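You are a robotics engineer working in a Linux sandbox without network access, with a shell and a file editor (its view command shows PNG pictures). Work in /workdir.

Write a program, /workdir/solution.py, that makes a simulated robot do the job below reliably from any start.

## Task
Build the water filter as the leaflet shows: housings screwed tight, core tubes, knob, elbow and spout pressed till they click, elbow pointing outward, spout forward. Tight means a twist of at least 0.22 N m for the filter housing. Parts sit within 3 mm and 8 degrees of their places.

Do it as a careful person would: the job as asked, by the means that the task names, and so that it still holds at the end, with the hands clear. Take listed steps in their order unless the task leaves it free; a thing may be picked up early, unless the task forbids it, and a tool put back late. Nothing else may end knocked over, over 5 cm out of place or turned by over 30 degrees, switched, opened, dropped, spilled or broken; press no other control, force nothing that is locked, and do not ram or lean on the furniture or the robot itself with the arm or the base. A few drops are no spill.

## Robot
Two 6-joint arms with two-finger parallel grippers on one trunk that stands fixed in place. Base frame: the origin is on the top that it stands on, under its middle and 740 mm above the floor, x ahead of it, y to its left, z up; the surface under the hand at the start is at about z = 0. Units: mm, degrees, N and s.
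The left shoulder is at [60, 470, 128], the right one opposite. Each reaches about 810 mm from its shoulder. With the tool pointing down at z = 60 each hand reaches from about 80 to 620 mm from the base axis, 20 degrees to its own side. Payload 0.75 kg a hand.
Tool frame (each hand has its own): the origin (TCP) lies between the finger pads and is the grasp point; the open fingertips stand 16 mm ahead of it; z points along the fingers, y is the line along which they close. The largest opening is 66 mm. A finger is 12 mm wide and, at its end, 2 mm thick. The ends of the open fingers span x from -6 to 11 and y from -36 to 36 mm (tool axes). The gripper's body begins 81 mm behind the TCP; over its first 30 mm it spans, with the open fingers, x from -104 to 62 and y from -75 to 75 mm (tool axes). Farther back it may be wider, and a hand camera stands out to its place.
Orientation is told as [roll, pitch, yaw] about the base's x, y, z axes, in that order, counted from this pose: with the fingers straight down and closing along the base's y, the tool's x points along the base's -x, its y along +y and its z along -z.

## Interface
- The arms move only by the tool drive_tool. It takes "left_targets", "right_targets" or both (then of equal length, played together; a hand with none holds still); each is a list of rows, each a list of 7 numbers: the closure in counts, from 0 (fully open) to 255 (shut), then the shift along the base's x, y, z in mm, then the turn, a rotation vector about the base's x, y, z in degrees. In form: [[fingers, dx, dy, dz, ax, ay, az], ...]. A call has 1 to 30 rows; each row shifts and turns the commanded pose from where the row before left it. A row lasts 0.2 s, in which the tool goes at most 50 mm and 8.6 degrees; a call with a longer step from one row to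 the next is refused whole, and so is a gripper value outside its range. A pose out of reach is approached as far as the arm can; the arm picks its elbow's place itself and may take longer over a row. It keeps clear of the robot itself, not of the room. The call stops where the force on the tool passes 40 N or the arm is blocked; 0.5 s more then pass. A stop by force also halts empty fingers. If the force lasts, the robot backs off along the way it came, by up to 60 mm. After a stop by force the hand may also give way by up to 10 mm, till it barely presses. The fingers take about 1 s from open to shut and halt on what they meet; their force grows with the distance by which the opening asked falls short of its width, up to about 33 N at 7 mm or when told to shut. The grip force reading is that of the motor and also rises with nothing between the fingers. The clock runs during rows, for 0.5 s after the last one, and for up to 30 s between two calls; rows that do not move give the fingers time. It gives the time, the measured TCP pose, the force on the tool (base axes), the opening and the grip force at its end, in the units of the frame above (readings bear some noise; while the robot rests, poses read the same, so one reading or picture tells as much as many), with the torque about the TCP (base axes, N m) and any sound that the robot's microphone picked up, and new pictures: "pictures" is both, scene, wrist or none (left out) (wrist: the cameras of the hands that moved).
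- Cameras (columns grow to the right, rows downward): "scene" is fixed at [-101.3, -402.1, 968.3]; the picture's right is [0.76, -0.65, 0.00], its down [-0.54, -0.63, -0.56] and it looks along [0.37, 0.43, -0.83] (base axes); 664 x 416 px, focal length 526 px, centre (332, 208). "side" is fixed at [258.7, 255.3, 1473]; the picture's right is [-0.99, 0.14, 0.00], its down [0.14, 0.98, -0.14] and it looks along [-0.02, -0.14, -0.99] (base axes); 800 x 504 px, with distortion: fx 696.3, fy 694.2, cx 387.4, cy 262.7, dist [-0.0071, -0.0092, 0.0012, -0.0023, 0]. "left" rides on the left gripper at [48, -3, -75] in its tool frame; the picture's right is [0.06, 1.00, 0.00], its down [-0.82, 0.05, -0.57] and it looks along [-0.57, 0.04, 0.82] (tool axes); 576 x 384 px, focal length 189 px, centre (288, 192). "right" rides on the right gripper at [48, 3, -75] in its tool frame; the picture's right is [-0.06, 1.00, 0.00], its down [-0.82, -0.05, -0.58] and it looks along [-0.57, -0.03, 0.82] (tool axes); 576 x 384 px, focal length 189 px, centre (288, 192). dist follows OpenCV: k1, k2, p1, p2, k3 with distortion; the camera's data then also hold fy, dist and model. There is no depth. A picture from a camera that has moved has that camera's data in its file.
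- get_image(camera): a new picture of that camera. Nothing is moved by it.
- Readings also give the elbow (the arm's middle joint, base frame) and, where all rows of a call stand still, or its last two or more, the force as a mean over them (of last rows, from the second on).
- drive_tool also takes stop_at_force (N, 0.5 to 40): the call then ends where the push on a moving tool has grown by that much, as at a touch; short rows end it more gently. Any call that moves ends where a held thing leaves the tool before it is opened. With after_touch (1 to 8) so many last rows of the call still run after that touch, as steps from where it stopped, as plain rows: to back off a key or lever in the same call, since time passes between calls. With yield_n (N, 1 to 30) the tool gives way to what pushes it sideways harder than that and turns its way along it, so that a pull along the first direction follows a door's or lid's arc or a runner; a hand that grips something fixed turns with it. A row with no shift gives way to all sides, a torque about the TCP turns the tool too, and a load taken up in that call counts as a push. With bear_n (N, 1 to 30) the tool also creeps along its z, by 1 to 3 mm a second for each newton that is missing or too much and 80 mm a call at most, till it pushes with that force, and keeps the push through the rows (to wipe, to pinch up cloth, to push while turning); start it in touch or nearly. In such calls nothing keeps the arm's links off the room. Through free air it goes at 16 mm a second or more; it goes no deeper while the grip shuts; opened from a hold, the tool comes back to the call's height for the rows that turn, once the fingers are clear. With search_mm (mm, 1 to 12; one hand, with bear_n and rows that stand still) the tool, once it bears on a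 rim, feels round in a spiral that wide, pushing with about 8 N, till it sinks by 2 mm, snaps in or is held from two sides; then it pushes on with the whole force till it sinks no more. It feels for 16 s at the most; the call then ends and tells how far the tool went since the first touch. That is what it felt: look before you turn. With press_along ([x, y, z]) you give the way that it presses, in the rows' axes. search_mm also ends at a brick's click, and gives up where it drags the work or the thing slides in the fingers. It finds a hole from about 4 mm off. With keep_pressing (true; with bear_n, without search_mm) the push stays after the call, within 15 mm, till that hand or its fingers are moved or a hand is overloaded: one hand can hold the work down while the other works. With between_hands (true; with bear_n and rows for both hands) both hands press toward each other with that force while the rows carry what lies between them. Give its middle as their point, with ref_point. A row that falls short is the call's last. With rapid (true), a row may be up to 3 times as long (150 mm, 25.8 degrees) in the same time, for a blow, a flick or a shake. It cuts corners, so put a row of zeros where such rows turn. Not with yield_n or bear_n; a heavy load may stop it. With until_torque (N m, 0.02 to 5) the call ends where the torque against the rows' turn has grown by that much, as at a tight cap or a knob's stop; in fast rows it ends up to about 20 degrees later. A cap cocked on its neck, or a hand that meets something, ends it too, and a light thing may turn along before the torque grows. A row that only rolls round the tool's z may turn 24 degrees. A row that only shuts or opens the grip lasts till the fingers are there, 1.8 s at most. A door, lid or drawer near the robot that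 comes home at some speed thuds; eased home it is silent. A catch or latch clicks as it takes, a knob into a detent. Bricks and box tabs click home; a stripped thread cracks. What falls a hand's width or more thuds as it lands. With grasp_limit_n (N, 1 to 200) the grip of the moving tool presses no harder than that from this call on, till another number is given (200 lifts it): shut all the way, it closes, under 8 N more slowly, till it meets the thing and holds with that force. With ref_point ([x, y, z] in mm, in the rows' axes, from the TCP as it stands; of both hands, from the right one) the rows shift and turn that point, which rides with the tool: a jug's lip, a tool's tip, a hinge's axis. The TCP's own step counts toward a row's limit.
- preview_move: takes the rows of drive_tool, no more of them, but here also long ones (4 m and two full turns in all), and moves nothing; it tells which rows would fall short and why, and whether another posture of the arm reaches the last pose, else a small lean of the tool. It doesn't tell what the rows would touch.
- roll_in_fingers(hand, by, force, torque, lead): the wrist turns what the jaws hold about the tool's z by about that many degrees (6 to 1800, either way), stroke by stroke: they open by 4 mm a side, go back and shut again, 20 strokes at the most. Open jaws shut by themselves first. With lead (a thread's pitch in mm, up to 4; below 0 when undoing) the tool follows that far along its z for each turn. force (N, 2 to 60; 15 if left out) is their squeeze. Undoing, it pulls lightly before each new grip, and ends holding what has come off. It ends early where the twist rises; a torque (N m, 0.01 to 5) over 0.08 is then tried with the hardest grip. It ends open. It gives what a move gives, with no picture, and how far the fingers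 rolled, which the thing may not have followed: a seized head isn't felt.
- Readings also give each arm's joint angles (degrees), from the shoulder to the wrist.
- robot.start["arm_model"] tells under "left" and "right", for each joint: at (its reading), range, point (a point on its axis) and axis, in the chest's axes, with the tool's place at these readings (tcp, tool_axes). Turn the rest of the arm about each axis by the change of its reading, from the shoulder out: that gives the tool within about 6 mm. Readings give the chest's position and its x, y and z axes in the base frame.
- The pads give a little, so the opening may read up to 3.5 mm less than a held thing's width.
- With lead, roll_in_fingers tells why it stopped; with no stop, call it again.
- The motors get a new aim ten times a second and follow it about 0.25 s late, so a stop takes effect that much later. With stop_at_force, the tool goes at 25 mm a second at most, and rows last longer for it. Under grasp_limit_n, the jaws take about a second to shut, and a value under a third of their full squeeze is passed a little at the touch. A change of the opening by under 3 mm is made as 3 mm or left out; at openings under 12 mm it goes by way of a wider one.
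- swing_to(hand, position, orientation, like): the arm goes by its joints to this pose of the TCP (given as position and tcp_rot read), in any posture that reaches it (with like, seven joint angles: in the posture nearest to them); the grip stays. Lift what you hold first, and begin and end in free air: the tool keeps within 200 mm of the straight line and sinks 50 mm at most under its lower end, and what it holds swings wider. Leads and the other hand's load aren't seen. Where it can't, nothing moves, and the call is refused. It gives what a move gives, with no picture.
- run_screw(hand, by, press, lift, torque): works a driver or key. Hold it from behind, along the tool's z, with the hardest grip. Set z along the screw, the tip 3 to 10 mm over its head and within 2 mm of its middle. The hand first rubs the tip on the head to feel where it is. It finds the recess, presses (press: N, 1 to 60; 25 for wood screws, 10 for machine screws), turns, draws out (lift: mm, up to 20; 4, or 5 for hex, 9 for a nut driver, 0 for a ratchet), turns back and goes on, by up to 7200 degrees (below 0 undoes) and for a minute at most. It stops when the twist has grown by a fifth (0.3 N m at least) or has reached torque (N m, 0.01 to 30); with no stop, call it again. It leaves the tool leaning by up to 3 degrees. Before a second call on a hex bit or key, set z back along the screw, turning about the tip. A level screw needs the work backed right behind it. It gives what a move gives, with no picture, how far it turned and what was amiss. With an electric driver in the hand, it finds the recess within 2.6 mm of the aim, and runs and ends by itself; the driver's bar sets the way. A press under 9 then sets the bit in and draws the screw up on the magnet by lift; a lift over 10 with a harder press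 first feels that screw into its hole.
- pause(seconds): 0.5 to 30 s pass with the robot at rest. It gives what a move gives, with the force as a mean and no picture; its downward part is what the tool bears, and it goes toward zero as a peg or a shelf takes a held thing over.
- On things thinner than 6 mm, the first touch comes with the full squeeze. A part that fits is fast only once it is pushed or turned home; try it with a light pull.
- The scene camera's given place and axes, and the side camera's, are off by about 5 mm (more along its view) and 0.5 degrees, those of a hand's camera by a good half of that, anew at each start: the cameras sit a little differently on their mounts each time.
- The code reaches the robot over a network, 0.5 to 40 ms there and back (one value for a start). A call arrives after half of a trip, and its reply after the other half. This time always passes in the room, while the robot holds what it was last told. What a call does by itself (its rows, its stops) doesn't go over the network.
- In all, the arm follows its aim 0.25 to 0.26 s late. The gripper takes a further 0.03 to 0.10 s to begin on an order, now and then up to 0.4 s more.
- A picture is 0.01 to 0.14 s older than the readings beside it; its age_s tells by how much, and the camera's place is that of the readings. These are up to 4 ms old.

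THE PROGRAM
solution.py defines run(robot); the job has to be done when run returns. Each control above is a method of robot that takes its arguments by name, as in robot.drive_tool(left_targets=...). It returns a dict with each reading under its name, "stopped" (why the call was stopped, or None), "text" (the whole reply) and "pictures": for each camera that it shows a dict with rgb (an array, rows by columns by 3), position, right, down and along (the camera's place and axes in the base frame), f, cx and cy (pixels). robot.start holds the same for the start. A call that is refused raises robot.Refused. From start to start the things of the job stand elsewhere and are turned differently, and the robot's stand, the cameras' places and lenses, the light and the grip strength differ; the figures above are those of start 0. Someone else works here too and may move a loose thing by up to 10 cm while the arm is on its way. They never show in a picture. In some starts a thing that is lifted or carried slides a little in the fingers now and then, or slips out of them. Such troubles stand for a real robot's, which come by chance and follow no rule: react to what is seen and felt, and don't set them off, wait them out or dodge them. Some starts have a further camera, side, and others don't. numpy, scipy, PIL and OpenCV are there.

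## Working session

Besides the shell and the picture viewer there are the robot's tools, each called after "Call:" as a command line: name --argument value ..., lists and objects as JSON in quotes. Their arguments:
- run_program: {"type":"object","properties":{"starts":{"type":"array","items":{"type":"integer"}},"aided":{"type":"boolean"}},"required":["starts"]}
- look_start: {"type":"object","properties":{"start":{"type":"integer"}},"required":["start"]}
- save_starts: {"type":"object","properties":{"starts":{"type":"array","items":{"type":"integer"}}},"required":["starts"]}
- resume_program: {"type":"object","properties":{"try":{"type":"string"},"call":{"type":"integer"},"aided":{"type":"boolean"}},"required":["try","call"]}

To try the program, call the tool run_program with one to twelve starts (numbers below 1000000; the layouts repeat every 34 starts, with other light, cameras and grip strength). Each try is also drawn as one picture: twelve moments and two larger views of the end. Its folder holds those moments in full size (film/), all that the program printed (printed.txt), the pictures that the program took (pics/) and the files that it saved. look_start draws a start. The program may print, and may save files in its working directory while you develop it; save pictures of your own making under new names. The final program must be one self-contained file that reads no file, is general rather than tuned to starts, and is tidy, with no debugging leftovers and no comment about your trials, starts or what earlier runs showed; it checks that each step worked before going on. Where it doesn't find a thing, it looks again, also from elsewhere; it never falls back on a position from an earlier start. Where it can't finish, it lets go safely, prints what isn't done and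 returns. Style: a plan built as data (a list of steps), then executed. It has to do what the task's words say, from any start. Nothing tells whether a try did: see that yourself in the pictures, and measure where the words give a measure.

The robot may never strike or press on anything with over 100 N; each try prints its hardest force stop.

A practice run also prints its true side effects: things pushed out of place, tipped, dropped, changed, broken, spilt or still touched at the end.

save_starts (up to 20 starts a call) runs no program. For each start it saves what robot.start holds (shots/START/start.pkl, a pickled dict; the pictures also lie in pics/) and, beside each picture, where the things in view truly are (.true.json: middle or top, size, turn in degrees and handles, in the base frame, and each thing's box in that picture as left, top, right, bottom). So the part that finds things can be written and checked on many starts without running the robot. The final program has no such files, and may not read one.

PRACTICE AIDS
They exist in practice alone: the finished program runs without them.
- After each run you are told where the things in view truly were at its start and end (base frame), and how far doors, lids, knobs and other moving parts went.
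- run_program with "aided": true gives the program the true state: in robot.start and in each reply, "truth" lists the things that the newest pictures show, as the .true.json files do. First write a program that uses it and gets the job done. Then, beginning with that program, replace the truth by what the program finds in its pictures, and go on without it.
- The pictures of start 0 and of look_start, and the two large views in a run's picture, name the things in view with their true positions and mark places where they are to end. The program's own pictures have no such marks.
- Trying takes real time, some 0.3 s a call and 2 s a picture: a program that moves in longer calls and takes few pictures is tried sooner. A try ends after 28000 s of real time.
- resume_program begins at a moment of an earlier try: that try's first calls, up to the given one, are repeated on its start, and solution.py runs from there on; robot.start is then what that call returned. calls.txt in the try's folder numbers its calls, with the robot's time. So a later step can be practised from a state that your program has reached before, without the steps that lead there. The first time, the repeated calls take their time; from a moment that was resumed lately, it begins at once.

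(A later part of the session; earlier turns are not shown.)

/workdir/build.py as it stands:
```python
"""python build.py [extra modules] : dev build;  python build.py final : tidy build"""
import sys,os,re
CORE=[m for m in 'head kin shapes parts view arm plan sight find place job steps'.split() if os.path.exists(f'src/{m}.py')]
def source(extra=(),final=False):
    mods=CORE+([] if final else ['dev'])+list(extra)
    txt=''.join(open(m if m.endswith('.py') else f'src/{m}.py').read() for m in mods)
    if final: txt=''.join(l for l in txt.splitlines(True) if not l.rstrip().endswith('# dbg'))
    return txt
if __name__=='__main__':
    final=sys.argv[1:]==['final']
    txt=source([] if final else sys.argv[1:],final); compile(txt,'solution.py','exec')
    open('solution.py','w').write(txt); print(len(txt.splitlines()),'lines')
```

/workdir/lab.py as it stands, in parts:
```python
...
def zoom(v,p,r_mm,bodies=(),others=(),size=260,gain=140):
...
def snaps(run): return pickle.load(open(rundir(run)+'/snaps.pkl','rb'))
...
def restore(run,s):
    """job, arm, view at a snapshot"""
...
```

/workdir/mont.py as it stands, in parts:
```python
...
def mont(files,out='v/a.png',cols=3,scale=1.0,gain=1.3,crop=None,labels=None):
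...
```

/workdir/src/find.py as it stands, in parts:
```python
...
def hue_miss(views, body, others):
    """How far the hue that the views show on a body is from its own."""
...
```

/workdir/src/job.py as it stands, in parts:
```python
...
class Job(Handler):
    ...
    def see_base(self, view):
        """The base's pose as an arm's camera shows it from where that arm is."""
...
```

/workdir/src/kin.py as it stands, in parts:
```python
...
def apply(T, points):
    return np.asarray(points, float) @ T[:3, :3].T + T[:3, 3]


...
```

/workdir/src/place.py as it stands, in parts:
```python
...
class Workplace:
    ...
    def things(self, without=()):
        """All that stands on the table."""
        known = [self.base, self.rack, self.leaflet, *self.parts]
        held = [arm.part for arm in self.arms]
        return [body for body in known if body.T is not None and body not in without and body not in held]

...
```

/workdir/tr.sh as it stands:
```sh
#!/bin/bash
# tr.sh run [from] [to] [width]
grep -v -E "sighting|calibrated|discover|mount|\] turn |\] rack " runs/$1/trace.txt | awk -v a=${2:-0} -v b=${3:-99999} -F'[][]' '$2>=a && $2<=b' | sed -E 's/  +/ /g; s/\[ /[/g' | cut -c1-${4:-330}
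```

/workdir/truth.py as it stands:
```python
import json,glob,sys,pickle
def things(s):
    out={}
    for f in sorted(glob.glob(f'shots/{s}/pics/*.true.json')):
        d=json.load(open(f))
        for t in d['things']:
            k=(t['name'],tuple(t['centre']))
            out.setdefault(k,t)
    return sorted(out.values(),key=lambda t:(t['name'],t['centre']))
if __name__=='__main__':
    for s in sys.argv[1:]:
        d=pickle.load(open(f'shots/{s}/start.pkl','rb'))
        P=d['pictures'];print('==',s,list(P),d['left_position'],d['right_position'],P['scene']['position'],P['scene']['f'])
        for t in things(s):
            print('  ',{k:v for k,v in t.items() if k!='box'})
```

Call:
run_program --starts '[0,6,10,13,23,30,2,9]'

```text
start 0: the program ran to its end; ended at 1255 s after 637 calls; force stops 0; side effects: none; picture: runs/015_start0/film.png
truly, at the start (base frame, mm): filter base middle [308.0, 10.0, 29.0], turned -90.0 degrees; seal ring middle [205.0, 358.0, 19.0], turned -80.0 degrees; white cartridge middle [268.0, -252.0, 35.0], turned 70.0 degrees; top disc middle [431.0, -78.0, 8.0], turned -8.0 degrees; seal ring middle [298.0, 375.0, 19.0], turned -80.0 degrees; black cartridge middle [478.0, -140.0, 35.0], turned 0.0 degrees; top disc middle [150.0, -1.0, 8.0], turned 37.0 degrees; seal ring middle [392.0, 391.0, 19.0], turned -80.0 degrees; green cartridge middle [189.0, -149.0, 35.0], turned 152.0 degrees; top disc middle [440.0, 6.0, 8.0], turned 3.0 degrees; inlet strainer middle [451.0, -393.0, 9.0], turned -61.0 degrees; check valve middle [485.0, -49.0, 9.0], turned 33.0 degrees; core tube middle [205.0, 269.0, 62.0], turned -80.0 degrees; filter housing middle [71.0, -149.0, 28.0], turned -92.0 degrees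; core tube middle [260.0, 279.0, 62.0], turned -80.0 degrees; filter housing middle [376.0, -306.0, 28.0], turned -26.0 degrees
truly, at the end (base frame, mm): filter base middle [307.0, 10.0, 29.0], turned -89.0 degrees; seal ring middle [328.0, -75.0, 31.0], turned 31.0 degrees; white cartridge middle [323.0, 96.0, 79.0], turned 54.0 degrees; top disc middle [325.0, 11.0, 122.0], turned 7.0 degrees; seal ring middle [325.0, 12.0, 31.0], turned -139.0 degrees; black cartridge middle [325.0, 11.0, 79.0], turned 16.0 degrees; top disc middle [323.0, 96.0, 122.0], turned 53.0 degrees; seal ring middle [323.0, 97.0, 31.0], turned -133.0 degrees; green cartridge middle [328.0, -74.0, 79.0], turned 136.0 degrees; top disc middle [327.0, -75.0, 122.0], turned 17.0 degrees; inlet strainer middle [451.0, -393.0, 9.0], turned -61.0 degrees; check valve middle [485.0, -49.0, 9.0], turned 33.0 degrees; core tube middle [327.0, -74.0, 82.0], turned -90.0 degrees; filter housing middle [327.0, -74.0, 93.0], turned -76.0 degrees; core tube middle [325.0, 11.0, 82.0], turned -138.0 degrees; filter housing middle [325.0, 11.0, 94.0], turned 60.0 degrees
TROUBLE 302 sediment housing stopped in row 6 (right hand): the held thing left the tool; the comma
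TROUBLE 315 sediment housing a pose was out of reach
TROUBLE 349 sediment housing the rows must be a list of 1 to 30 entries
TROUBLE 361 sediment housing the rows must be a list of 1 to 30 entries
TROUBLE 372 sediment housing the rows must be a list of 1 to 30 entries
TROUBLE 385 sediment housing the rows must be a list of 1 to 30 entries
TROUBLE 398 sediment housing the rows must be a list of 1 to 30 entries
NOT DONE sediment housing the rows must be a list of 1 to 30 entries
TROUBLE 424 carbon housing a pose was out of reach
TROUBLE 447 carbon housing the rows must be a list of 1 to 30 entries
TROUBLE 459 carbon housing the rows must be a list of 1 to 30 entries
TROUBLE 470 carbon housing the rows must be a list of 1 to 30 entries
TROUBLE 481 carbon housing the rows must be a list of 1 to 30 entries
TROUBLE 492 carbon housing the rows must be a list of 1 to 30 entries
TROUBLE 503 carbon housing the rows must be a list of 1 to 30 entries
NOT DONE carbon housing the rows must be a list of 1 to 30 entries
TROUBLE 560 mineral housing the rows must be a list of 1 to 30 entries
TROUBLE 572 mineral housing the rows must be a list of 1 to 30 entries
TROUBLE 584 mineral housing the rows must be a list of 1 to 30 entries
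TROUBLE 595 mineral housing the rows must be a list of 1 to 30 entries
TROUBLE 606 mineral housing the rows must be a list of 1 to 30 entries
TROUBLE 618 mineral housing the rows must be a list of 1 to 30 entries
TROUBLE 632 mineral housing the rows must be a list of 1 to 30 entries
NOT DONE mineral housing the rows must be a list of 1 to 30 entries
calls 637 real 1670 cpu 90

start 6: the program ran to its end; ended at 1444 s after 664 calls; force stops 0; side effects: none; picture: runs/015_start6/film.png
truly, at the start (base frame, mm): filter base middle [236.0, -53.0, 29.0], turned 2.0 degrees; seal ring middle [243.0, 334.0, 19.0], turned -98.0 degrees; white cartridge middle [301.0, -172.0, 35.0], turned 84.0 degrees; top disc middle [270.0, 116.0, 8.0], turned 55.0 degrees; seal ring middle [337.0, 321.0, 19.0], turned -98.0 degrees; black cartridge middle [462.0, -108.0, 35.0], turned -110.0 degrees; top disc middle [419.0, 137.0, 8.0], turned -82.0 degrees; seal ring middle [432.0, 308.0, 19.0], turned -98.0 degrees; green cartridge middle [379.0, -266.0, 35.0], turned -138.0 degrees; top disc middle [379.0, 64.0, 8.0], turned -23.0 degrees; inlet strainer middle [213.0, 111.0, 9.0], turned 54.0 degrees; check valve middle [449.0, -332.0, 9.0], turned -163.0 degrees; core tube middle [217.0, 250.0, 62.0], turned -98.0 degrees; filter housing middle [177.0, -258.0, 28.0], turned -158.0 degrees; core tube middle [271.0, 242.0, 62.0], turned -98.0 degrees; filter housing middle [333.0, -352.0, 28.0], turned 176.0 degrees
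truly, at the end (base frame, mm): filter base middle [236.0, -53.0, 29.0], turned 2.0 degrees; seal ring middle [150.0, -37.0, 31.0], turned -163.0 degrees; white cartridge middle [151.0, -37.0, 79.0], turned 119.0 degrees; top disc middle [150.0, -37.0, 122.0], turned 26.0 degrees; seal ring middle [235.0, -35.0, 31.0], turned -141.0 degrees; black cartridge middle [236.0, -34.0, 79.0], turned -95.0 degrees; top disc middle [235.0, -34.0, 122.0], turned -110.0 degrees; seal ring middle [320.0, -31.0, 31.0], turned -132.0 degrees; green cartridge middle [320.0, -32.0, 79.0], turned -120.0 degrees; top disc middle [320.0, -32.0, 122.0], turned -36.0 degrees; inlet strainer middle [213.0, 111.0, 9.0], turned 54.0 degrees; check valve middle [449.0, -332.0, 9.0], turned -163.0 degrees; core tube middle [320.0, -32.0, 82.0], turned -106.0 degrees; filter housing middle [235.0, -35.0, 94.0], turned 85.0 degrees; core tube middle [235.0, -35.0, 82.0], turned -108.0 degrees; filter housing middle [150.0, -37.0, 93.0], turned -35.0 degrees
TROUBLE 293 sediment housing the rows must be a list of 1 to 30 entries
TROUBLE 307 sediment housing the rows must be a list of 1 to 30 entries
TROUBLE 322 sediment housing the rows must be a list of 1 to 30 entries
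TROUBLE 336 sediment housing the rows must be a list of 1 to 30 entries
TROUBLE 350 sediment housing the rows must be a list of 1 to 30 entries
TROUBLE 365 sediment housing the rows must be a list of 1 to 30 entries
TROUBLE 379 sediment housing the rows must be a list of 1 to 30 entries
NOT DONE sediment housing the rows must be a list of 1 to 30 entries
TROUBLE 423 carbon housing the housing did not go into its place
TROUBLE 456 carbon housing the rows must be a list of 1 to 30 entries
TROUBLE 472 carbon housing the rows must be a list of 1 to 30 entries
TROUBLE 487 carbon housing the rows must be a list of 1 to 30 entries
TROUBLE 500 carbon housing the rows must be a list of 1 to 30 entries
TROUBLE 514 carbon housing the rows must be a list of 1 to 30 entries
TROUBLE 530 carbon housing the rows must be a list of 1 to 30 entries
NOT DONE carbon housing the rows must be a list of 1 to 30 entries
TROUBLE 576 mineral housing the housing did not go into its place
TROUBLE 603 mineral housing the rows must be a list of 1 to 30 entries
TROUBLE 615 mineral housing the rows must be a list of 1 to 30 entries
TROUBLE 626 mineral housing the rows must be a list of 1 to 30 entries
TROUBLE 637 mineral housing the rows must be a list of 1 to 30 entries
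TROUBLE 648 mineral housing the rows must be a list of 1 to 30 entries
TROUBLE 659 mineral housing the rows must be a list of 1 to 30 entries
NOT DONE mineral housing the rows must be a list of 1 to 30 entries
calls 664 real 1950 cpu 92

start 10: the program ran to its end; ended at 1271 s after 613 calls; force stops 0; side effects: none; picture: runs/015_start10/film.png
truly, at the start (base frame, mm): filter base middle [239.0, 105.0, 29.0], turned -80.0 degrees; seal ring middle [278.0, 432.0, 19.0], turned -90.0 degrees; white cartridge middle [328.0, -126.0, 35.0], turned 14.0 degrees; top disc middle [510.0, 524.0, 8.0], turned -51.0 degrees; seal ring middle [373.0, 432.0, 19.0], turned -90.0 degrees; black cartridge middle [418.0, 155.0, 35.0], turned 179.0 degrees; top disc middle [476.0, -32.0, 8.0], turned -50.0 degrees; seal ring middle [468.0, 432.0, 19.0], turned -90.0 degrees; green cartridge middle [463.0, 82.0, 35.0], turned 124.0 degrees; top disc middle [384.0, -9.0, 8.0], turned -86.0 degrees; inlet strainer middle [457.0, 233.0, 9.0], turned 54.0 degrees; check valve middle [503.0, 233.0, 9.0], turned -119.0 degrees; core tube middle [263.0, 345.0, 62.0], turned -90.0 degrees; filter housing middle [120.0, -181.0, 28.0], turned -152.0 degrees; core tube middle [318.0, 345.0, 62.0], turned -90.0 degrees; filter housing middle [370.0, -229.0, 28.0], turned -138.0 degrees
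truly, at the end (base frame, mm): filter base middle [238.0, 106.0, 29.0], turned -80.0 degrees; seal ring middle [239.0, 194.0, 31.0], turned -139.0 degrees; white cartridge middle [240.0, 193.0, 79.0], turned 22.0 degrees; top disc middle [240.0, 193.0, 122.0], turned -115.0 degrees; seal ring middle [255.0, 110.0, 31.0], turned -154.0 degrees; black cartridge middle [255.0, 109.0, 79.0], turned 151.0 degrees; top disc middle [270.0, 25.0, 122.0], turned -27.0 degrees; seal ring middle [271.0, 26.0, 31.0], turned -155.0 degrees; green cartridge middle [271.0, 25.0, 79.0], turned 104.0 degrees; top disc middle [255.0, 109.0, 122.0], turned -89.0 degrees; inlet strainer middle [457.0, 233.0, 9.0], turned 54.0 degrees; check valve middle [503.0, 233.0, 9.0], turned -119.0 degrees; core tube middle [255.0, 109.0, 82.0], turned -124.0 degrees; filter housing middle [240.0, 193.0, 93.0], turned -100.0 degrees; core tube middle [240.0, 193.0, 82.0], turned -108.0 degrees; filter housing middle [370.0, -229.0, 28.0], turned -138.0 degrees
TROUBLE 76 mineral seal ring the ring is not in its place
TROUBLE 99 mineral seal ring no ring is to be seen
TROUBLE 114 mineral seal ring no ring is to be seen
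TROUBLE 129 mineral seal ring no ring is to be seen
TROUBLE 144 mineral seal ring no ring is to be seen
TROUBLE 159 mineral seal ring no ring is to be seen
TROUBLE 174 mineral seal ring no ring is to be seen
NOT DONE mineral seal ring no ring is to be seen
TROUBLE 407 sediment housing the rows must be a list of 1 to 30 entries
TROUBLE 418 sediment housing the rows must be a list of 1 to 30 entries
TROUBLE 429 sediment housing the rows must be a list of 1 to 30 entries
TROUBLE 440 sediment housing the rows must be a list of 1 to 30 entries
TROUBLE 451 sediment housing the rows must be a list of 1 to 30 entries
TROUBLE 462 sediment housing the rows must be a list of 1 to 30 entries
TROUBLE 473 sediment housing the rows must be a list of 1 to 30 entries
NOT DONE sediment housing the rows must be a list of 1 to 30 entries
TROUBLE 537 carbon housing the rows must be a list of 1 to 30 entries
TROUBLE 548 carbon housing the rows must be a list of 1 to 30 entries
TROUBLE 560 carbon housing the rows must be a list of 1 to 30 entries
TROUBLE 572 carbon housing the rows must be a list of 1 to 30 entries
TROUBLE 583 carbon housing the rows must be a list of 1 to 30 entries
TROUBLE 594 carbon housing the rows must be a list of 1 to 30 entries
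TROUBLE 607 carbon housing the rows must be a list of 1 to 30 entries
NOT DONE carbon housing the rows must be a list of 1 to 30 entries
calls 613 real 1589 cpu 91

start 13: the program ran to its end; ended at 1320 s after 646 calls; force stops 0; side effects: none; picture: runs/015_start13/film.png
truly, at the start (base frame, mm): filter base middle [225.0, -12.0, 29.0], turned -79.0 degrees; seal ring middle [171.0, 312.0, 19.0], turned -90.0 degrees; white cartridge middle [146.0, -295.0, 35.0], turned -52.0 degrees; top disc middle [525.0, 437.0, 8.0], turned 163.0 degrees; seal ring middle [266.0, 312.0, 19.0], turned -90.0 degrees; black cartridge middle [479.0, -373.0, 35.0], turned 9.0 degrees; top disc middle [433.0, 82.0, 8.0], turned -90.0 degrees; seal ring middle [361.0, 312.0, 19.0], turned -90.0 degrees; green cartridge middle [307.0, -259.0, 35.0], turned 24.0 degrees; top disc middle [400.0, -133.0, 8.0], turned -12.0 degrees; inlet strainer middle [460.0, -317.0, 9.0], turned 110.0 degrees; check valve middle [502.0, 137.0, 9.0], turned -145.0 degrees; core tube middle [156.0, 225.0, 62.0], turned -90.0 degrees; filter housing middle [252.0, -342.0, 28.0], turned -154.0 degrees; core tube middle [211.0, 225.0, 62.0], turned -90.0 degrees; filter housing middle [388.0, -223.0, 58.0], turned -110.0 degrees
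truly, at the end (base frame, mm): filter base middle [228.0, -8.0, 29.0], turned -79.0 degrees; seal ring middle [263.0, -88.0, 31.0], turned -19.0 degrees; white cartridge middle [230.0, 78.0, 79.0], turned -116.0 degrees; top disc middle [230.0, 79.0, 122.0], turned 90.0 degrees; seal ring middle [245.0, -5.0, 31.0], turned -153.0 degrees; black cartridge middle [246.0, -4.0, 79.0], turned 65.0 degrees; top disc middle [246.0, -5.0, 122.0], turned -109.0 degrees; seal ring middle [229.0, 79.0, 31.0], turned -174.0 degrees; green cartridge middle [262.0, -88.0, 79.0], turned 39.0 degrees; top disc middle [262.0, -88.0, 122.0], turned 2.0 degrees; inlet strainer middle [460.0, -317.0, 9.0], turned 110.0 degrees; check valve middle [502.0, 137.0, 9.0], turned -145.0 degrees; core tube middle [246.0, -5.0, 82.0], turned -76.0 degrees; filter housing middle [262.0, -88.0, 94.0], turned -38.0 degrees; core tube middle [262.0, -88.0, 82.0], turned -83.0 degrees; filter housing middle [229.0, 79.0, 94.0], turned -16.0 degrees
TROUBLE 282 sediment housing stopped in row 6 (right hand): the held thing left the tool; the comma
TROUBLE 321 sediment housing the rows must be a list of 1 to 30 entries
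TROUBLE 332 sediment housing the rows must be a list of 1 to 30 entries
TROUBLE 344 sediment housing the rows must be a list of 1 to 30 entries
TROUBLE 355 sediment housing the rows must be a list of 1 to 30 entries
TROUBLE 366 sediment housing the rows must be a list of 1 to 30 entries
TROUBLE 378 sediment housing the rows must be a list of 1 to 30 entries
NOT DONE sediment housing the rows must be a list of 1 to 30 entries
TROUBLE 422 carbon housing the housing did not go into its place
TROUBLE 442 carbon housing the housing did not go into its place
TROUBLE 475 carbon housing the rows must be a list of 1 to 30 entries
TROUBLE 491 carbon housing the rows must be a list of 1 to 30 entries
TROUBLE 507 carbon housing the rows must be a list of 1 to 30 entries
TROUBLE 520 carbon housing the rows must be a list of 1 to 30 entries
TROUBLE 534 carbon housing the rows must be a list of 1 to 30 entries
NOT DONE carbon housing the rows must be a list of 1 to 30 entries
TROUBLE 561 mineral housing the housing did not go into its place
TROUBLE 583 mineral housing the rows must be a list of 1 to 30 entries
TROUBLE 595 mineral housing the rows must be a list of 1 to 30 entries
TROUBLE 608 mineral housing the rows must be a list of 1 to 30 entries
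TROUBLE 619 mineral housing the rows must be a list of 1 to 30 entries
TROUBLE 630 mineral housing the rows must be a list of 1 to 30 entries
TROUBLE 641 mineral housing the rows must be a list of 1 to 30 entries
NOT DONE mineral housing the rows must be a list of 1 to 30 entries
calls 646 real 1883 cpu 82

start 23: the program ran to its end; ended at 337 s after 164 calls; force stops 0; side effects: none; picture: runs/015_start23/film.png
truly, at the start (base frame, mm): filter base middle [142.0, 13.0, 29.0], turned 90.0 degrees; seal ring middle [154.0, 333.0, 19.0], turned -92.0 degrees; white cartridge middle [208.0, -244.0, 35.0], turned -32.0 degrees; top disc middle [265.0, 53.0, 8.0], turned 136.0 degrees; seal ring middle [249.0, 330.0, 19.0], turned -92.0 degrees; black cartridge middle [487.0, -109.0, 35.0], turned 8.0 degrees; top disc middle [341.0, 46.0, 8.0], turned -79.0 degrees; seal ring middle [344.0, 327.0, 19.0], turned -92.0 degrees; green cartridge middle [406.0, -151.0, 35.0], turned -156.0 degrees; top disc middle [457.0, -30.0, 8.0], turned -43.0 degrees; inlet strainer middle [238.0, -338.0, 9.0], turned -172.0 degrees; check valve middle [158.0, -342.0, 9.0], turned -90.0 degrees; core tube middle [136.0, 246.0, 62.0], turned -92.0 degrees; filter housing middle [491.0, -283.0, 28.0], turned 174.0 degrees; core tube middle [191.0, 245.0, 62.0], turned -92.0 degrees; filter housing middle [348.0, -341.0, 28.0], turned 132.0 degrees
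truly, at the end (base frame, mm): filter base middle [142.0, 13.0, 29.0], turned 90.0 degrees; seal ring middle [312.0, 135.0, 3.0], turned -133.0 degrees; white cartridge middle [208.0, -244.0, 35.0], turned -32.0 degrees; top disc middle [265.0, 53.0, 8.0], turned 136.0 degrees; seal ring middle [123.0, -73.0, 31.0], turned -152.0 degrees; black cartridge middle [487.0, -109.0, 35.0], turned 8.0 degrees; top disc middle [341.0, 46.0, 8.0], turned -79.0 degrees; seal ring middle [124.0, 13.0, 31.0], turned -158.0 degrees; green cartridge middle [406.0, -151.0, 35.0], turned -156.0 degrees; top disc middle [457.0, -30.0, 8.0], turned -43.0 degrees; inlet strainer middle [238.0, -338.0, 9.0], turned -172.0 degrees; check valve middle [158.0, -342.0, 9.0], turned -90.0 degrees; core tube middle [124.0, -72.0, 82.0], turned -91.0 degrees; filter housing middle [491.0, -283.0, 28.0], turned 174.0 degrees; core tube middle [124.0, 13.0, 82.0], turned -109.0 degrees; filter housing middle [348.0, -341.0, 28.0], turned 132.0 degrees
TROUBLE 61 carbon seal ring the ring is not in its place
TROUBLE 85 carbon seal ring there is no way to bring the ring to its place
TROUBLE 88 carbon seal ring there is no way to bring the ring to its place
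TROUBLE 91 carbon seal ring there is no way to bring the ring to its place
TROUBLE 94 carbon seal ring there is no way to bring the ring to its place
TROUBLE 97 carbon seal ring there is no way to bring the ring to its place
TROUBLE 99 carbon seal ring there is no way to bring the ring to its place
NOT DONE carbon seal ring there is no way to bring the ring to its place
TROUBLE 101 mineral seal ring there is no way to bring the ring to its place
TROUBLE 101 mineral seal ring there is no way to bring the ring to its place
TROUBLE 101 mineral seal ring there is no way to bring the ring to its place
TROUBLE 101 mineral seal ring there is no way to bring the ring to its place
TROUBLE 101 mineral seal ring there is no way to bring the ring to its place
TROUBLE 101 mineral seal ring there is no way to bring the ring to its place
TROUBLE 101 mineral seal ring there is no way to bring the ring to its place
NOT DONE mineral seal ring there is no way to bring the ring to its place
TROUBLE 146 mineral core tube there is no way to bring the tube to its place
TROUBLE 149 mineral core tube there is no way to bring the tube to its place
TROUBLE 152 mineral core tube there is no way to bring the tube to its place
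TROUBLE 155 mineral core tube there is no way to bring the tube to its place
TROUBLE 158 mineral core tube there is no way to bring the tube to its place
TROUBLE 160 mineral core tube there is no way to bring the tube to its place
TROUBLE 162 mineral core tube there is no way to bring the tube to its place
NOT DONE mineral core tube there is no way to bring the tube to its place
calls 164 real 391 cpu 48

start 30: the program ran to its end; ended at 1254 s after 599 calls; force stops 0; side effects: none; picture: runs/015_start30/film.png
truly, at the start (base frame, mm): filter base middle [256.0, 26.0, 29.0], turned 89.0 degrees; seal ring middle [267.0, 341.0, 19.0], turned -82.0 degrees; white cartridge middle [403.0, -77.0, 35.0], turned 49.0 degrees; top disc middle [446.0, 102.0, 8.0], turned 83.0 degrees; seal ring middle [361.0, 355.0, 19.0], turned -82.0 degrees; black cartridge middle [232.0, -385.0, 35.0], turned -88.0 degrees; top disc middle [410.0, -179.0, 8.0], turned 178.0 degrees; seal ring middle [455.0, 368.0, 19.0], turned -82.0 degrees; green cartridge middle [88.0, -100.0, 35.0], turned 76.0 degrees; top disc middle [384.0, 75.0, 8.0], turned 90.0 degrees; inlet strainer middle [462.0, 170.0, 9.0], turned 19.0 degrees; check valve middle [322.0, -367.0, 9.0], turned -19.0 degrees; core tube middle [264.0, 253.0, 62.0], turned -82.0 degrees; filter housing middle [304.0, -211.0, 28.0], turned -119.0 degrees; core tube middle [319.0, 261.0, 62.0], turned -82.0 degrees; filter housing middle [363.0, -308.0, 58.0], turned -90.0 degrees
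truly, at the end (base frame, mm): filter base middle [255.0, 26.0, 29.0], turned 89.0 degrees; seal ring middle [236.0, -58.0, 31.0], turned -163.0 degrees; white cartridge middle [236.0, -58.0, 79.0], turned 79.0 degrees; top disc middle [237.0, 26.0, 122.0], turned 67.0 degrees; seal ring middle [237.0, 26.0, 31.0], turned -152.0 degrees; black cartridge middle [237.0, 26.0, 79.0], turned -120.0 degrees; top disc middle [236.0, -58.0, 122.0], turned -153.0 degrees; seal ring middle [238.0, 112.0, 31.0], turned -165.0 degrees; green cartridge middle [239.0, 111.0, 79.0], turned 105.0 degrees; top disc middle [239.0, 111.0, 122.0], turned 75.0 degrees; inlet strainer middle [462.0, 170.0, 9.0], turned 19.0 degrees; check valve middle [322.0, -367.0, 9.0], turned -19.0 degrees; core tube middle [235.0, -59.0, 82.0], turned -106.0 degrees; filter housing middle [237.0, 26.0, 94.0], turned 25.0 degrees; core tube middle [239.0, 111.0, 82.0], turned -105.0 degrees; filter housing middle [235.0, -59.0, 93.0], turned -165.0 degrees
TROUBLE 76 mineral seal ring the ring is not in its place
TROUBLE 99 mineral seal ring no ring is to be seen
TROUBLE 114 mineral seal ring no ring is to be seen
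TROUBLE 129 mineral seal ring no ring is to be seen
TROUBLE 144 mineral seal ring no ring is to be seen
TROUBLE 159 mineral seal ring no ring is to be seen
TROUBLE 174 mineral seal ring no ring is to be seen
NOT DONE mineral seal ring no ring is to be seen
TROUBLE 405 sediment housing the rows must be a list of 1 to 30 entries
TROUBLE 416 sediment housing the rows must be a list of 1 to 30 entries
TROUBLE 428 sediment housing the rows must be a list of 1 to 30 entries
TROUBLE 440 sediment housing the rows must be a list of 1 to 30 entries
TROUBLE 451 sediment housing the rows must be a list of 1 to 30 entries
TROUBLE 462 sediment housing the rows must be a list of 1 to 30 entries
TROUBLE 473 sediment housing the rows must be a list of 1 to 30 entries
NOT DONE sediment housing the rows must be a list of 1 to 30 entries
TROUBLE 483 carbon housing something keeps the fingers from the housing
TROUBLE 528 carbon housing the rows must be a list of 1 to 30 entries
TROUBLE 542 carbon housing the rows must be a list of 1 to 30 entries
TROUBLE 553 carbon housing the rows must be a list of 1 to 30 entries
TROUBLE 566 carbon housing the rows must be a list of 1 to 30 entries
TROUBLE 579 carbon housing the rows must be a list of 1 to 30 entries
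TROUBLE 593 carbon housing the rows must be a list of 1 to 30 entries
NOT DONE carbon housing the rows must be a list of 1 to 30 entries
calls 599 real 1554 cpu 79

start 2: the program ran to its end; ended at 1309 s after 626 calls; force stops 3, the hardest at 40 N; side effects: none; picture: runs/015_start2/film.png
truly, at the start (base frame, mm): filter base middle [308.0, 10.0, 29.0], turned -90.0 degrees; seal ring middle [278.0, 332.0, 19.0], turned -90.0 degrees; white cartridge middle [108.0, -163.0, 35.0], turned -164.0 degrees; top disc middle [586.0, 259.0, 8.0], turned -104.0 degrees; seal ring middle [373.0, 332.0, 19.0], turned -90.0 degrees; black cartridge middle [438.0, -363.0, 35.0], turned 57.0 degrees; top disc middle [416.0, 71.0, 8.0], turned -17.0 degrees; seal ring middle [468.0, 332.0, 19.0], turned -90.0 degrees; green cartridge middle [486.0, -274.0, 35.0], turned 163.0 degrees; top disc middle [185.0, -13.0, 8.0], turned 28.0 degrees; inlet strainer middle [364.0, -385.0, 9.0], turned -155.0 degrees; check valve middle [224.0, -185.0, 9.0], turned 159.0 degrees; core tube middle [263.0, 245.0, 62.0], turned -90.0 degrees; filter housing middle [178.0, -348.0, 28.0], turned 132.0 degrees; core tube middle [318.0, 245.0, 62.0], turned -90.0 degrees; filter housing middle [349.0, -264.0, 28.0], turned 98.0 degrees
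truly, at the end (base frame, mm): filter base middle [269.0, -29.0, 29.0], turned -89.0 degrees; seal ring middle [285.0, 56.0, 31.0], turned -135.0 degrees; white cartridge middle [285.0, 56.0, 79.0], turned -139.0 degrees; top disc middle [289.0, -113.0, 122.0], turned -75.0 degrees; seal ring middle [289.0, -113.0, 31.0], turned -18.0 degrees; black cartridge middle [288.0, -29.0, 79.0], turned 20.0 degrees; top disc middle [181.0, -13.0, 8.0], turned 55.0 degrees; seal ring middle [288.0, -28.0, 31.0], turned -159.0 degrees; green cartridge middle [290.0, -113.0, 79.0], turned -166.0 degrees; top disc middle [285.0, 57.0, 122.0], turned 41.0 degrees; inlet strainer middle [364.0, -385.0, 9.0], turned -155.0 degrees; check valve middle [217.0, -202.0, 9.0], turned -165.0 degrees; core tube middle [289.0, -113.0, 82.0], turned -105.0 degrees; filter housing middle [289.0, -113.0, 95.0], turned -22.0 degrees; filter housing middle [287.0, -28.0, 93.0], turned -104.0 degrees; filter housing middle [285.0, 57.0, 95.0], turned 54.0 degrees
TROUBLE 77 mineral seal ring the ring sits badly in the fingers
TROUBLE 290 sediment housing stopped in row 3 (right hand): the force on the tool passed its limit 
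TROUBLE 294 sediment housing stopped in row 4 (right hand): the force on the tool passed its limit 
TROUBLE 341 sediment housing the rows must be a list of 1 to 30 entries
TROUBLE 352 sediment housing the rows must be a list of 1 to 30 entries
TROUBLE 363 sediment housing the rows must be a list of 1 to 30 entries
TROUBLE 374 sediment housing the rows must be a list of 1 to 30 entries
TROUBLE 386 sediment housing the rows must be a list of 1 to 30 entries
NOT DONE sediment housing the rows must be a list of 1 to 30 entries
TROUBLE 429 carbon housing the rows must be a list of 1 to 30 entries
TROUBLE 443 carbon housing the rows must be a list of 1 to 30 entries
TROUBLE 454 carbon housing the rows must be a list of 1 to 30 entries
TROUBLE 465 carbon housing the rows must be a list of 1 to 30 entries
TROUBLE 476 carbon housing the rows must be a list of 1 to 30 entries
TROUBLE 489 carbon housing the rows must be a list of 1 to 30 entries
TROUBLE 500 carbon housing the rows must be a list of 1 to 30 entries
NOT DONE carbon housing the rows must be a list of 1 to 30 entries
TROUBLE 543 mineral housing stopped in row 6 (right hand): the held thing left the tool; the comma
TROUBLE 557 mineral housing stopped in row 12 (right hand): the force on the tool passed its limit
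TROUBLE 577 mineral housing the rows must be a list of 1 to 30 entries
TROUBLE 588 mineral housing the rows must be a list of 1 to 30 entries
TROUBLE 599 mineral housing the rows must be a list of 1 to 30 entries
TROUBLE 610 mineral housing the rows must be a list of 1 to 30 entries
TROUBLE 621 mineral housing the rows must be a list of 1 to 30 entries
NOT DONE mineral housing the rows must be a list of 1 to 30 entries
calls 626 real 1675 cpu 100

start 9: the program ran to its end; ended at 1239 s after 628 calls; force stops 0; side effects: none; picture: runs/015_start9/film.png
truly, at the start (base frame, mm): filter base middle [250.0, 48.0, 29.0], turned -92.0 degrees; seal ring middle [228.0, 382.0, 19.0], turned -90.0 degrees; white cartridge middle [374.0, -119.0, 35.0], turned -31.0 degrees; top disc middle [407.0, 208.0, 8.0], turned 13.0 degrees; seal ring middle [323.0, 382.0, 19.0], turned -90.0 degrees; black cartridge middle [75.0, -72.0, 35.0], turned 133.0 degrees; top disc middle [367.0, 97.0, 8.0], turned -100.0 degrees; seal ring middle [418.0, 382.0, 19.0], turned -90.0 degrees; green cartridge middle [337.0, -199.0, 35.0], turned -87.0 degrees; top disc middle [387.0, 2.0, 8.0], turned -167.0 degrees; inlet strainer middle [124.0, 4.0, 9.0], turned -19.0 degrees; check valve middle [422.0, 60.0, 9.0], turned 0.0 degrees; core tube middle [213.0, 295.0, 62.0], turned -90.0 degrees; filter housing middle [107.0, -314.0, 28.0], turned -167.0 degrees; core tube middle [268.0, 295.0, 62.0], turned -90.0 degrees; filter housing middle [251.0, -291.0, 28.0], turned -115.0 degrees
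truly, at the end (base frame, mm): filter base middle [253.0, 52.0, 29.0], turned -90.0 degrees; seal ring middle [271.0, -34.0, 31.0], turned -119.0 degrees; white cartridge middle [271.0, 137.0, 79.0], turned -17.0 degrees; top disc middle [272.0, 52.0, 122.0], turned -17.0 degrees; seal ring middle [271.0, 52.0, 31.0], turned -150.0 degrees; black cartridge middle [271.0, 51.0, 79.0], turned 164.0 degrees; top disc middle [272.0, 137.0, 122.0], turned -115.0 degrees; seal ring middle [272.0, 137.0, 31.0], turned -150.0 degrees; green cartridge middle [271.0, -33.0, 79.0], turned -75.0 degrees; top disc middle [271.0, -34.0, 122.0], turned -166.0 degrees; inlet strainer middle [124.0, 4.0, 9.0], turned -19.0 degrees; check valve middle [422.0, 60.0, 9.0], turned 0.0 degrees; core tube middle [271.0, -33.0, 82.0], turned -166.0 degrees; filter housing middle [271.0, -33.0, 93.0], turned -76.0 degrees; core tube middle [271.0, 52.0, 82.0], turned -106.0 degrees; filter housing middle [272.0, 137.0, 93.0], turned 151.0 degrees
TROUBLE 297 sediment housing the rows must be a list of 1 to 30 entries
TROUBLE 309 sediment housing the rows must be a list of 1 to 30 entries
TROUBLE 320 sediment housing the rows must be a list of 1 to 30 entries
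TROUBLE 331 sediment housing the rows must be a list of 1 to 30 entries
TROUBLE 342 sediment housing the rows must be a list of 1 to 30 entries
TROUBLE 353 sediment housing the rows must be a list of 1 to 30 entries
TROUBLE 366 sediment housing the rows must be a list of 1 to 30 entries
NOT DONE sediment housing the rows must be a list of 1 to 30 entries
TROUBLE 407 carbon housing a pose was out of reach
TROUBLE 432 carbon housing the rows must be a list of 1 to 30 entries
TROUBLE 443 carbon housing the rows must be a list of 1 to 30 entries
TROUBLE 455 carbon housing the rows must be a list of 1 to 30 entries
TROUBLE 466 carbon housing the rows must be a list of 1 to 30 entries
TROUBLE 479 carbon housing the rows must be a list of 1 to 30 entries
TROUBLE 490 carbon housing the rows must be a list of 1 to 30 entries
NOT DONE carbon housing the rows must be a list of 1 to 30 entries
TROUBLE 550 mineral housing the rows must be a list of 1 to 30 entries
TROUBLE 562 mineral housing the rows must be a list of 1 to 30 entries
TROUBLE 575 mineral housing the rows must be a list of 1 to 30 entries
TROUBLE 589 mineral housing the rows must be a list of 1 to 30 entries
TROUBLE 600 mineral housing the rows must be a list of 1 to 30 entries
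TROUBLE 612 mineral housing the rows must be a list of 1 to 30 entries
TROUBLE 623 mineral housing the rows must be a list of 1 to 30 entries
NOT DONE mineral housing the rows must be a list of 1 to 30 entries
calls 628 real 1718 cpu 85
```

```bash
cd /workdir && ./tr.sh 015_start10 20 80 220 | grep -v -E "settle|resync|sink"; ./tr.sh 015_start23 36 85 220 | grep -v -E "settle|resync|sink"
```

```text
[28] STEP sediment seal ring
[29] choose sediment seal ring left 2.09 3.70 0 6 [268.08 432.87 17.21] None
[31] confirm ring 0.53 [-0.89 0.62 -0.75 0.04 0.04 -0.02] [0.53 0.52]
[32] confirm ring 0.49 [0.05 0.21 -0.81 0.04 0.05 0.02] [0.49 0.49]
[33] gripped 4.30 29.40 [-0.46 0.46 0.73 -0.01 -0.04 0.22]
[34] held ring 4.30 0.46 [0. 0.41 0.19 2.37 -0.25 -0.16] 0.51 [-0.23 -0.01 1.23 2.07 -4.66 -0.02]
[35] held ring 4.30 0.55 [-0.14 -0.3 0.2 -0.03 0.02 -0.35] 0.56 [-0.2 -0.26 0.5 0.4 0.52 -0.24]
[35] base 271 370 [-0.55 -0.18 0.01 0.22 0.28 0.15]
[39] enter ring [0.71 -0.85 43.09 -0.3 -0.08 -0.41]
[42] base 286 370 [0.18 0.3 0.06 0.21 0.22 -0.05]
[42] FITTED sediment seal ring 0.82 [0.14 -0.37 -1.98 -0.16 -1. 0.03] [0.81 0.82 0.79 0. ]
[42] STEP carbon seal ring
[43] choose carbon seal ring left 2.11 3.70 0 6 [362.45 432.98 17.68] None
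[44] confirm ring 0.57 [0.07 1.44 -1.22 0.04 0.06 0.02] [0.57 0.53]
[45] confirm ring 0.55 [-0.28 0.13 -1.19 0. 0.06 0.05] [0.55 0.55]
[47] gripped 4.30 30.10 [-0.05 -0.39 -0.97 -0.08 0.27 0.09]
[48] held ring 4.30 0.39 [0.21 0.31 0.27 1.06 -0.28 0.59] 0.50 [-0.13 -0.12 0.66 1.23 -6.07 0.03]
[49] held ring 4.30 0.59 [-0.28 -0.11 -0.1 1.79 0.01 -0.86] 0.58 [-0.39 -0.07 -0.17 1.89 0.42 -0.54]
[49] base 309 385 [0.33 -0.43 -0.07 0.11 0.06 -0.06]
[54] enter ring [0.1 -0.27 42.18 0.23 0.22 0.19]
[57] base 354 405 [0.08 -0.01 0.46 -0. 0.12 -0.1 ]
[57] FITTED carbon seal ring 0.85 [-0.05 -0.03 -1.33 0.02 -1.26 0.09] [0.84 0.84 0.85 0. ]
[57] STEP mineral seal ring
[58] choose mineral seal ring left 2.17 3.70 0 6 [457.55 433.87 16.99] None
[59] confirm ring 0.58 [-0.2 1.45 -0.98 0.04 0.09 0.03] [0.58 0.58]
[60] confirm ring 0.56 [0.06 -0.24 -0.43 0.02 0.03 0.01] [0.56 0.56]
[61] gripped 4.30 29.70 [0.42 -0.31 0.65 -0.05 -0.24 -0.12]
[62] held ring 4.30 0.44 [0.24 0.42 0.5 0.86 -0.33 0.73] 0.49 [0.2 0.1 0.52 1.16 -5.55 0.42]
[63] held ring 4.30 0.55 [-0.11 -0.29 0.04 1.59 0.05 -0.26] 0.57 [-0.2 -0.26 0.24 1.88 0.53 -0.09]
[63] base 264 350 [0.24 0.25 0.18 -0.12 0.22 0.02]
[70] enter ring [-0.03 -0.04 42.89 0.01 -0.35 0.19]
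[73] base 288 366 [0.11 0.21 0.62 -0.01 0.28 0.07]
[73] FITTED mineral seal ring 0.37 [0.34 -1.78 8.49 0.45 0.44 0.07] [0. 0.37 0.33 0.29]
[74] base 476 488 [-0.76 -0.15 -0. 0.02 0.01 -0.15]
[74] FITTED mineral seal ring 0.26 [0.98 0.85 -1.69 -0.06 -0.12 0. ] [0.26 0.21 0.16 0.08]
[75] base 723 755 [0.54 -0.06 0.28 -0.13 -0.06 0.03]
[75] FITTED mineral seal ring 0.28 [0.57 1.57 -1.53 0.02 -0.12 -0. ] [0.28 0.24 0.14 0.07]
[76] base 470 483 [0.4 0.27 -0.19 -0.07 -0.24 -0.07]
[76] FITTED mineral seal ring 0.34 [0.81 0.11 0.86 0.26 0.36 0.02] [0.3 0.34 0.32 0.33]
[76] TROUBLE mineral seal ring the ring is not in its place
[36] held ring 4.30 SLID 0.44 [-0.37 0.11 0.43 -0.31 -0.13 -1.25] 0.55 [-0.76 -0.18 1.54 1.13 -5.91 -0.54]
[37] held ring 4.30 0.58 [-0.17 0.16 0.3 1.33 -0.24 0.01] 0.58 [-0.3 0.12 0.38 1.54 -1.44 0.26]
[37] base 358 444 [-0.14 -0.47 0.82 0.31 0.26 -0.06]
[41] enter ring [0.63 0.47 41.95 -0.08 0.07 0.03]
[44] base 377 442 [0.02 0.11 0.98 0.28 0.4 0.04]
[44] FITTED sediment seal ring 0.84 [-1.31 0.5 -0.85 -1.4 0.43 -0.1 ] [0.83 0.84 0.84 0.03]
[44] STEP carbon seal ring
[45] choose carbon seal ring left 2.40 3.70 0 6 [351.71 327.55 15.64] None
[46] confirm ring 0.45 [-2.95 -1.5 -1.62 0.06 0.02 -0.06] [0.45 0.45]
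[47] confirm ring 0.48 [0.04 -0.29 -1.52 0.02 0.02 -0.14] [0.48 0.48]
[49] gripped 4.30 33.10 [-0.3 0.46 0.44 -0.3 -0.28 -0.22]
[50] held ring 4.30 0.40 [-0.14 0.35 0.27 0.49 -0.08 -0.47] 0.43 [-0.28 0.14 1.37 1.39 0.1 -0.36]
[51] held ring 4.30 SLID 0.42 [0.06 -0.45 -0.11 1.11 -0.07 0.21] 0.58 [-0.24 -0.23 2.1 3.25 -4.76 0.15]
[51] base 319 399 [-0.73 -0.28 0.3 0.07 0.03 -0.14]
[55] enter ring [0.62 -0.31 41.34 0.18 0.15 0.48]
[58] base 332 438 [0.23 0.06 0.15 0.22 0.16 0.05]
[58] FITTED carbon seal ring 0.23 [0.96 1.2 12.35 0.14 -0.71 -0.01] [0. 0.2 0.17 0.23]
[59] base 541 569 [0.5 -0.03 0.17 0.05 0.2 0.21]
[59] FITTED carbon seal ring 0.00 [0.08 -1.03 -2.29 0.17 -0.06 0. ] [0. 0. 0. 0.]
[60] base 590 672 [0.45 0.06 0.33 -0.22 0.11 -0.09]
[60] FITTED carbon seal ring 0.00 [0.1 -1.75 -1.85 0.18 0.1 -0. ] [0. 0. 0. 0.]
[61] base 551 576 [0.28 0.21 -0.07 0.03 -0.06 -0.05]
[61] FITTED carbon seal ring 0.03 [-0.4 0.54 -0.49 -0.48 -0.16 -0.03] [0.03 0. 0. 0. ]
[61] TROUBLE carbon seal ring the ring is not in its place
[70] choose carbon seal ring left 8.48 3.70 -30 6 [163.03 332.86 15.71] [0. 0. 1. 315. 135. 0.]
[71] confirm ring 0.67 [-4.61 0.48 -1.78 0.05 0.01 -0.05] [0.67 0.65]
[72] confirm ring 0.00 [0. 0. 0. 0. 0. 0.] [0. 0.]
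[73] gripped 4.80 32.50 [0.49 -0.81 1.84 -0.05 -0.3 0.16]
[74] held ring 4.80 0.65 [-0.37 0.15 -0.06 0.31 -0.02 -0.98] 0.62 [-0.27 0.06 -0.16 -0.15 -1.36 -0.77]
[75] held ring 4.60 0.55 [0.18 -0.12 0.1 -0.31 -0.01 0.5 ] 0.51 [1.79 -0.15 -0.15 -1.4 -7.87 -0.21]
[79] stood [0.28 -0.03 2.19 -0.01 0.01 0.1 ]
[82] confirm ring 0.69 [1.73 0.03 -0.81 0.02 -0.03 0.01] [0.69 0. ]
[82] choose carbon seal ring left 1.47 3.70 0 5 [317.23 134.78 0. ] None
[83] confirm ring 0.00 [0. 0. 0. 0. 0. 0.] [0. 0.]
[85] TROUBLE carbon seal ring there is no way to bring the ring to its place
```

```bash
cd /workdir && cat > t27.py <<'E'
"""t27.py run/call ... : zoom of snapshots"""
exec(open('lab.py').read())
ims=[];lab=[]
for a in sys.argv[1:]:
    run,c=a.split('/');
    for s in snaps(run):
        if s['n']==int(c) and 'part' in s:
            j,arm,v=restore(run,s);p=j.parts[s['part']]
            if s['tag']=='fitted': p.T=j.see_base(v)@p.seat
            r=p.reach*1.6
            ims+=[zoom(v,apply(p.T,p.centre),r,[],size=240),zoom(v,apply(p.T,p.centre),r,[p],j.things([p]),size=240)];lab+=[a[4:],f'{hue_miss([v],p,j.things([p])):.2f}']
mont(ims,labels=lab,cols=6,scale=1,gain=1)
E
python t27.py 015_start10/57 015_start10/73 015_start10/74 015_start10/75 015_start10/76 015_start23/58 015_start23/59 015_start23/60 015_start23/61 015_start23/72 015_start23/82 015_start23/83
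```

```text
(no output)
```

View /workdir/v/a.png

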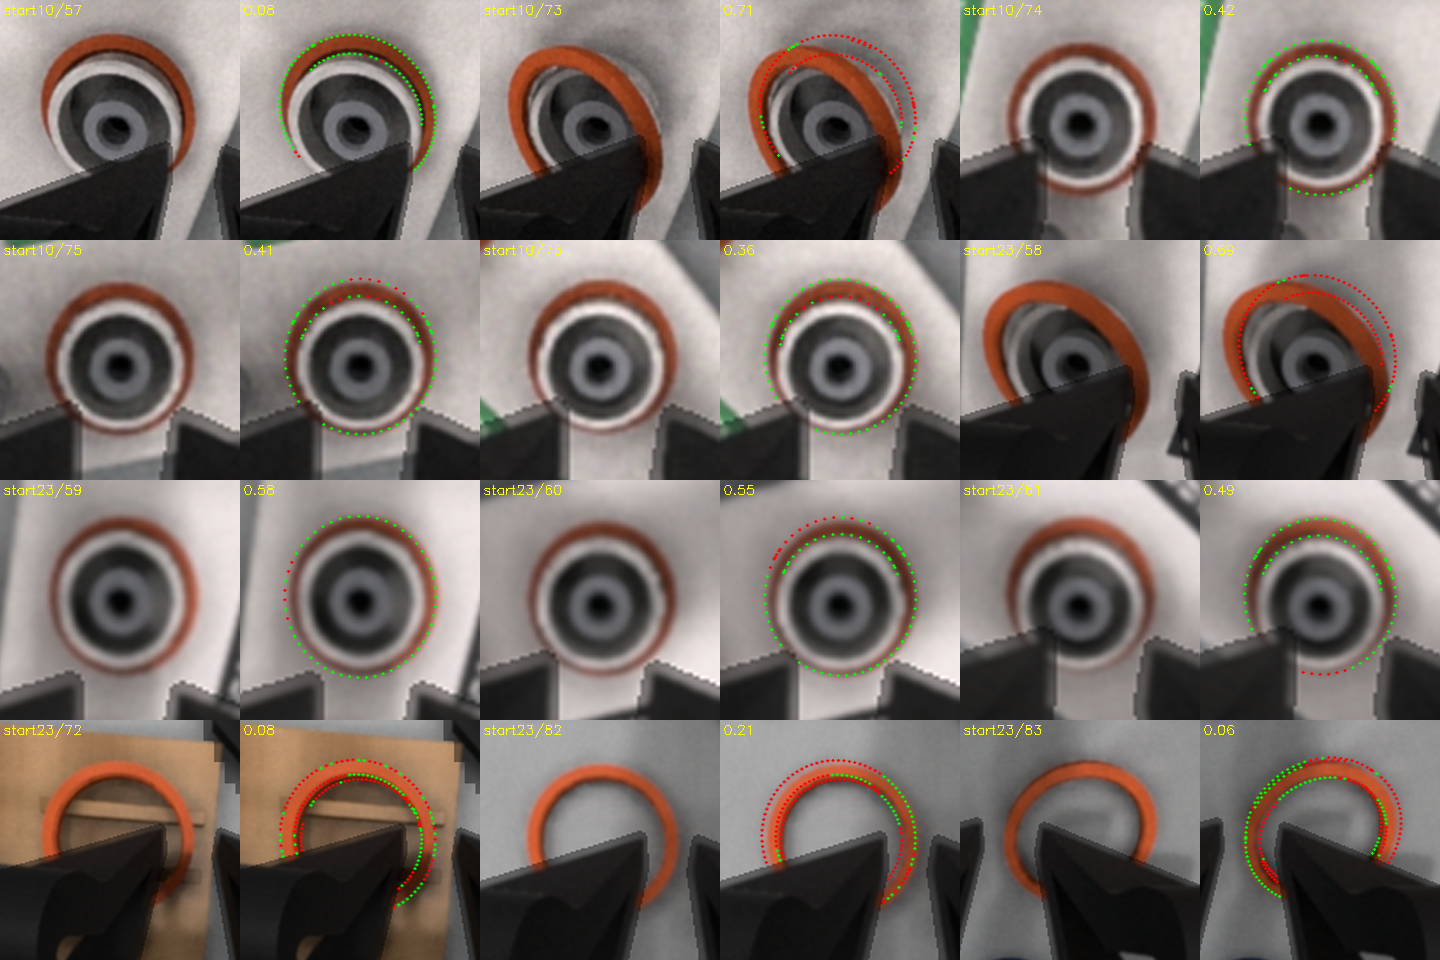

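```bash
cd /workdir && for a in "0 288 335" "13 268 310" ; do set -- $a; echo == $1; ./tr.sh 015_start$1 $2 $3 250 | grep -v -E "settle|resync|sink"; done
```

```text
== 0
[288] enter disc [-1.02 -0.17 130.37 -0.15 -0.28 -0.17]
[295] base 419 452 [-0.06 -0.16 -0.15 -0.13 0.19 -0.02]
[295] FITTED mineral top disc 0.75 [0.08 -0.53 -0.71 0.31 0.52 -0.01] [0.74 0.75 0.21 0.08 0.1 ]
[295] STEP sediment housing
[296] choose sediment housing right 7.69 72 45 0 [324.55 -279.99 29.05] [0. 0. 1. 135. 165. 0.]
[297] confirm housing 0.55 [-1.41 -2.52 -1.17 0.27 0.58 0.09] [0.55 0.53]
[298] confirm housing 0.45 [0.1 0.11 -1.29 0.17 0.36 -0.09] [0.45 0.45]
[300] gripped 55.00 32.40 [0.36 0.15 0.4 -0.43 -0.2 0.27]
[301] held housing 55.00 0.39 [-0.73 -0.02 0.58 -0.04 0.52 0.07] 0.30 [2.73 0.33 -2.8 0.29 -2.73 -0.14]
[302] TOLD stopped in row 6 (right hand): the held thing left the tool; the commanded pose is now the measured one
[302] TROUBLE sediment housing stopped in row 6 (right hand): the held thing left the tool; the commanded pose is now the measured one
[308] choose sediment housing right 8.22 92 -60 12 [536.91 -218.25 27.35] [0. 0. 1. 165. 60. 0.]
[309] confirm housing 0.60 [-1.04 1.14 -0.14 0.1 -0.04 -0.3 ] [0.6 0.6]
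[310] confirm housing 0.65 [0.23 0.42 -0.42 0.06 -0.03 -0.03] [0.65 0.65]
[312] gripped 54.80 32.60 [0.66 0.05 0.76 -0.49 -0.21 -0.39]
[313] held housing 54.80 0.57 [-0.28 -0.12 0. 0.18 -0.19 0.48] 0.57 [-0.28 -0.11 0. 0.43 -0.2 0.37]
[315] TOLD the right forearm leant on something, up to 4 N
[315] TROUBLE sediment housing a pose was out of reach
[316] TOLD the right forearm leant on something, up to 5 N
[317] TOLD the right forearm leant on something, up to 4 N
[319] held housing 54.80 0.53 [-0.05 0.02 -0.04 0.08 0.06 0.21] 0.52 [-0.15 -0.02 1.81 0.27 0.76 0.23]
[319] base 205 217 [-0.64 0.78 0.77 -0.11 0.03 -0.1 ]
[331] rubbed 2.50 [0.74 0.33 42.47 0.26 -0.78 -0.76]
[335] rubbed 4.50 [-2.71 0.87 43.12 0.38 0.28 0.02]
== 13
[271] enter disc [0.04 0.4 130.86 0.13 -0.14 0.11]
[275] base 355 383 [-0.32 0.05 -0.04 -0.1 -0.25 0.03]
[275] FITTED mineral top disc 0.77 [0.06 0.07 -0.59 0.22 -0.21 -0. ] [0.77 0.75 0.76 0.75 0.35]
[275] STEP sediment housing
[276] choose sediment housing right 1.46 110 20 3 [389.54 -223.04 1.5 ] None
[277] confirm housing 0.41 [0.97 -0.11 -2.51 0.14 0.17 -1.04] [0.41 0.35]
[278] confirm housing 0.41 [-3.49 -1.07 -1.1 -0. -0.2 0.5 ] [0.41 0.36]
[280] gripped 54.70 32.80 [0.75 0.77 0.04 0.07 -0.02 0.31]
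[281] held housing 54.70 0.33 [1.64 1.5 -1.56 0.69 -1.13 -0.38] 0.36 [5.24 0.49 -4.19 0.23 -3.29 -0.04]
[282] TOLD stopped in row 6 (right hand): the held thing left the tool; the commanded pose is now the measured one
[282] TROUBLE sediment housing stopped in row 6 (right hand): the held thing left the tool; the commanded pose is now the measured one
[290] choose sediment housing right 1.81 110 30 2 [390.05 -216.99 -0.72] None
[291] confirm housing 0.46 [1.48 -1.37 0.46 -0.36 -0.16 0.22] [0.46 0.36]
[292] confirm housing 0.42 [-0.37 0.08 0.69 -0.18 -0.25 0.01] [0.42 0.42]
[293] gripped 54.70 32.70 [0.14 0.14 1.08 0.1 -0.04 -0.09]
[294] held housing 54.70 0.36 [-1.69 -1.16 -0.6 -0.37 0.58 0.34] 0.35 [-5.22 -0.19 1.88 -0.14 2.53 0.04]
[295] held housing 54.70 0.42 [0.04 -0.01 1.21 -0. 0.56 -0. ] 0.51 [-1.46 0.62 3.58 -0.29 -0.52 0.09]
[295] base 16 16 [2.6 0.56 -0.18 -0.01 -0.03 -0.42]
[307] rubbed 2.50 [0.92 -0.05 41.65 1. -0.14 0.68]
[309] enter housing [0.35 1.67 41.15 1.32 0.41 -0.3 ]
```

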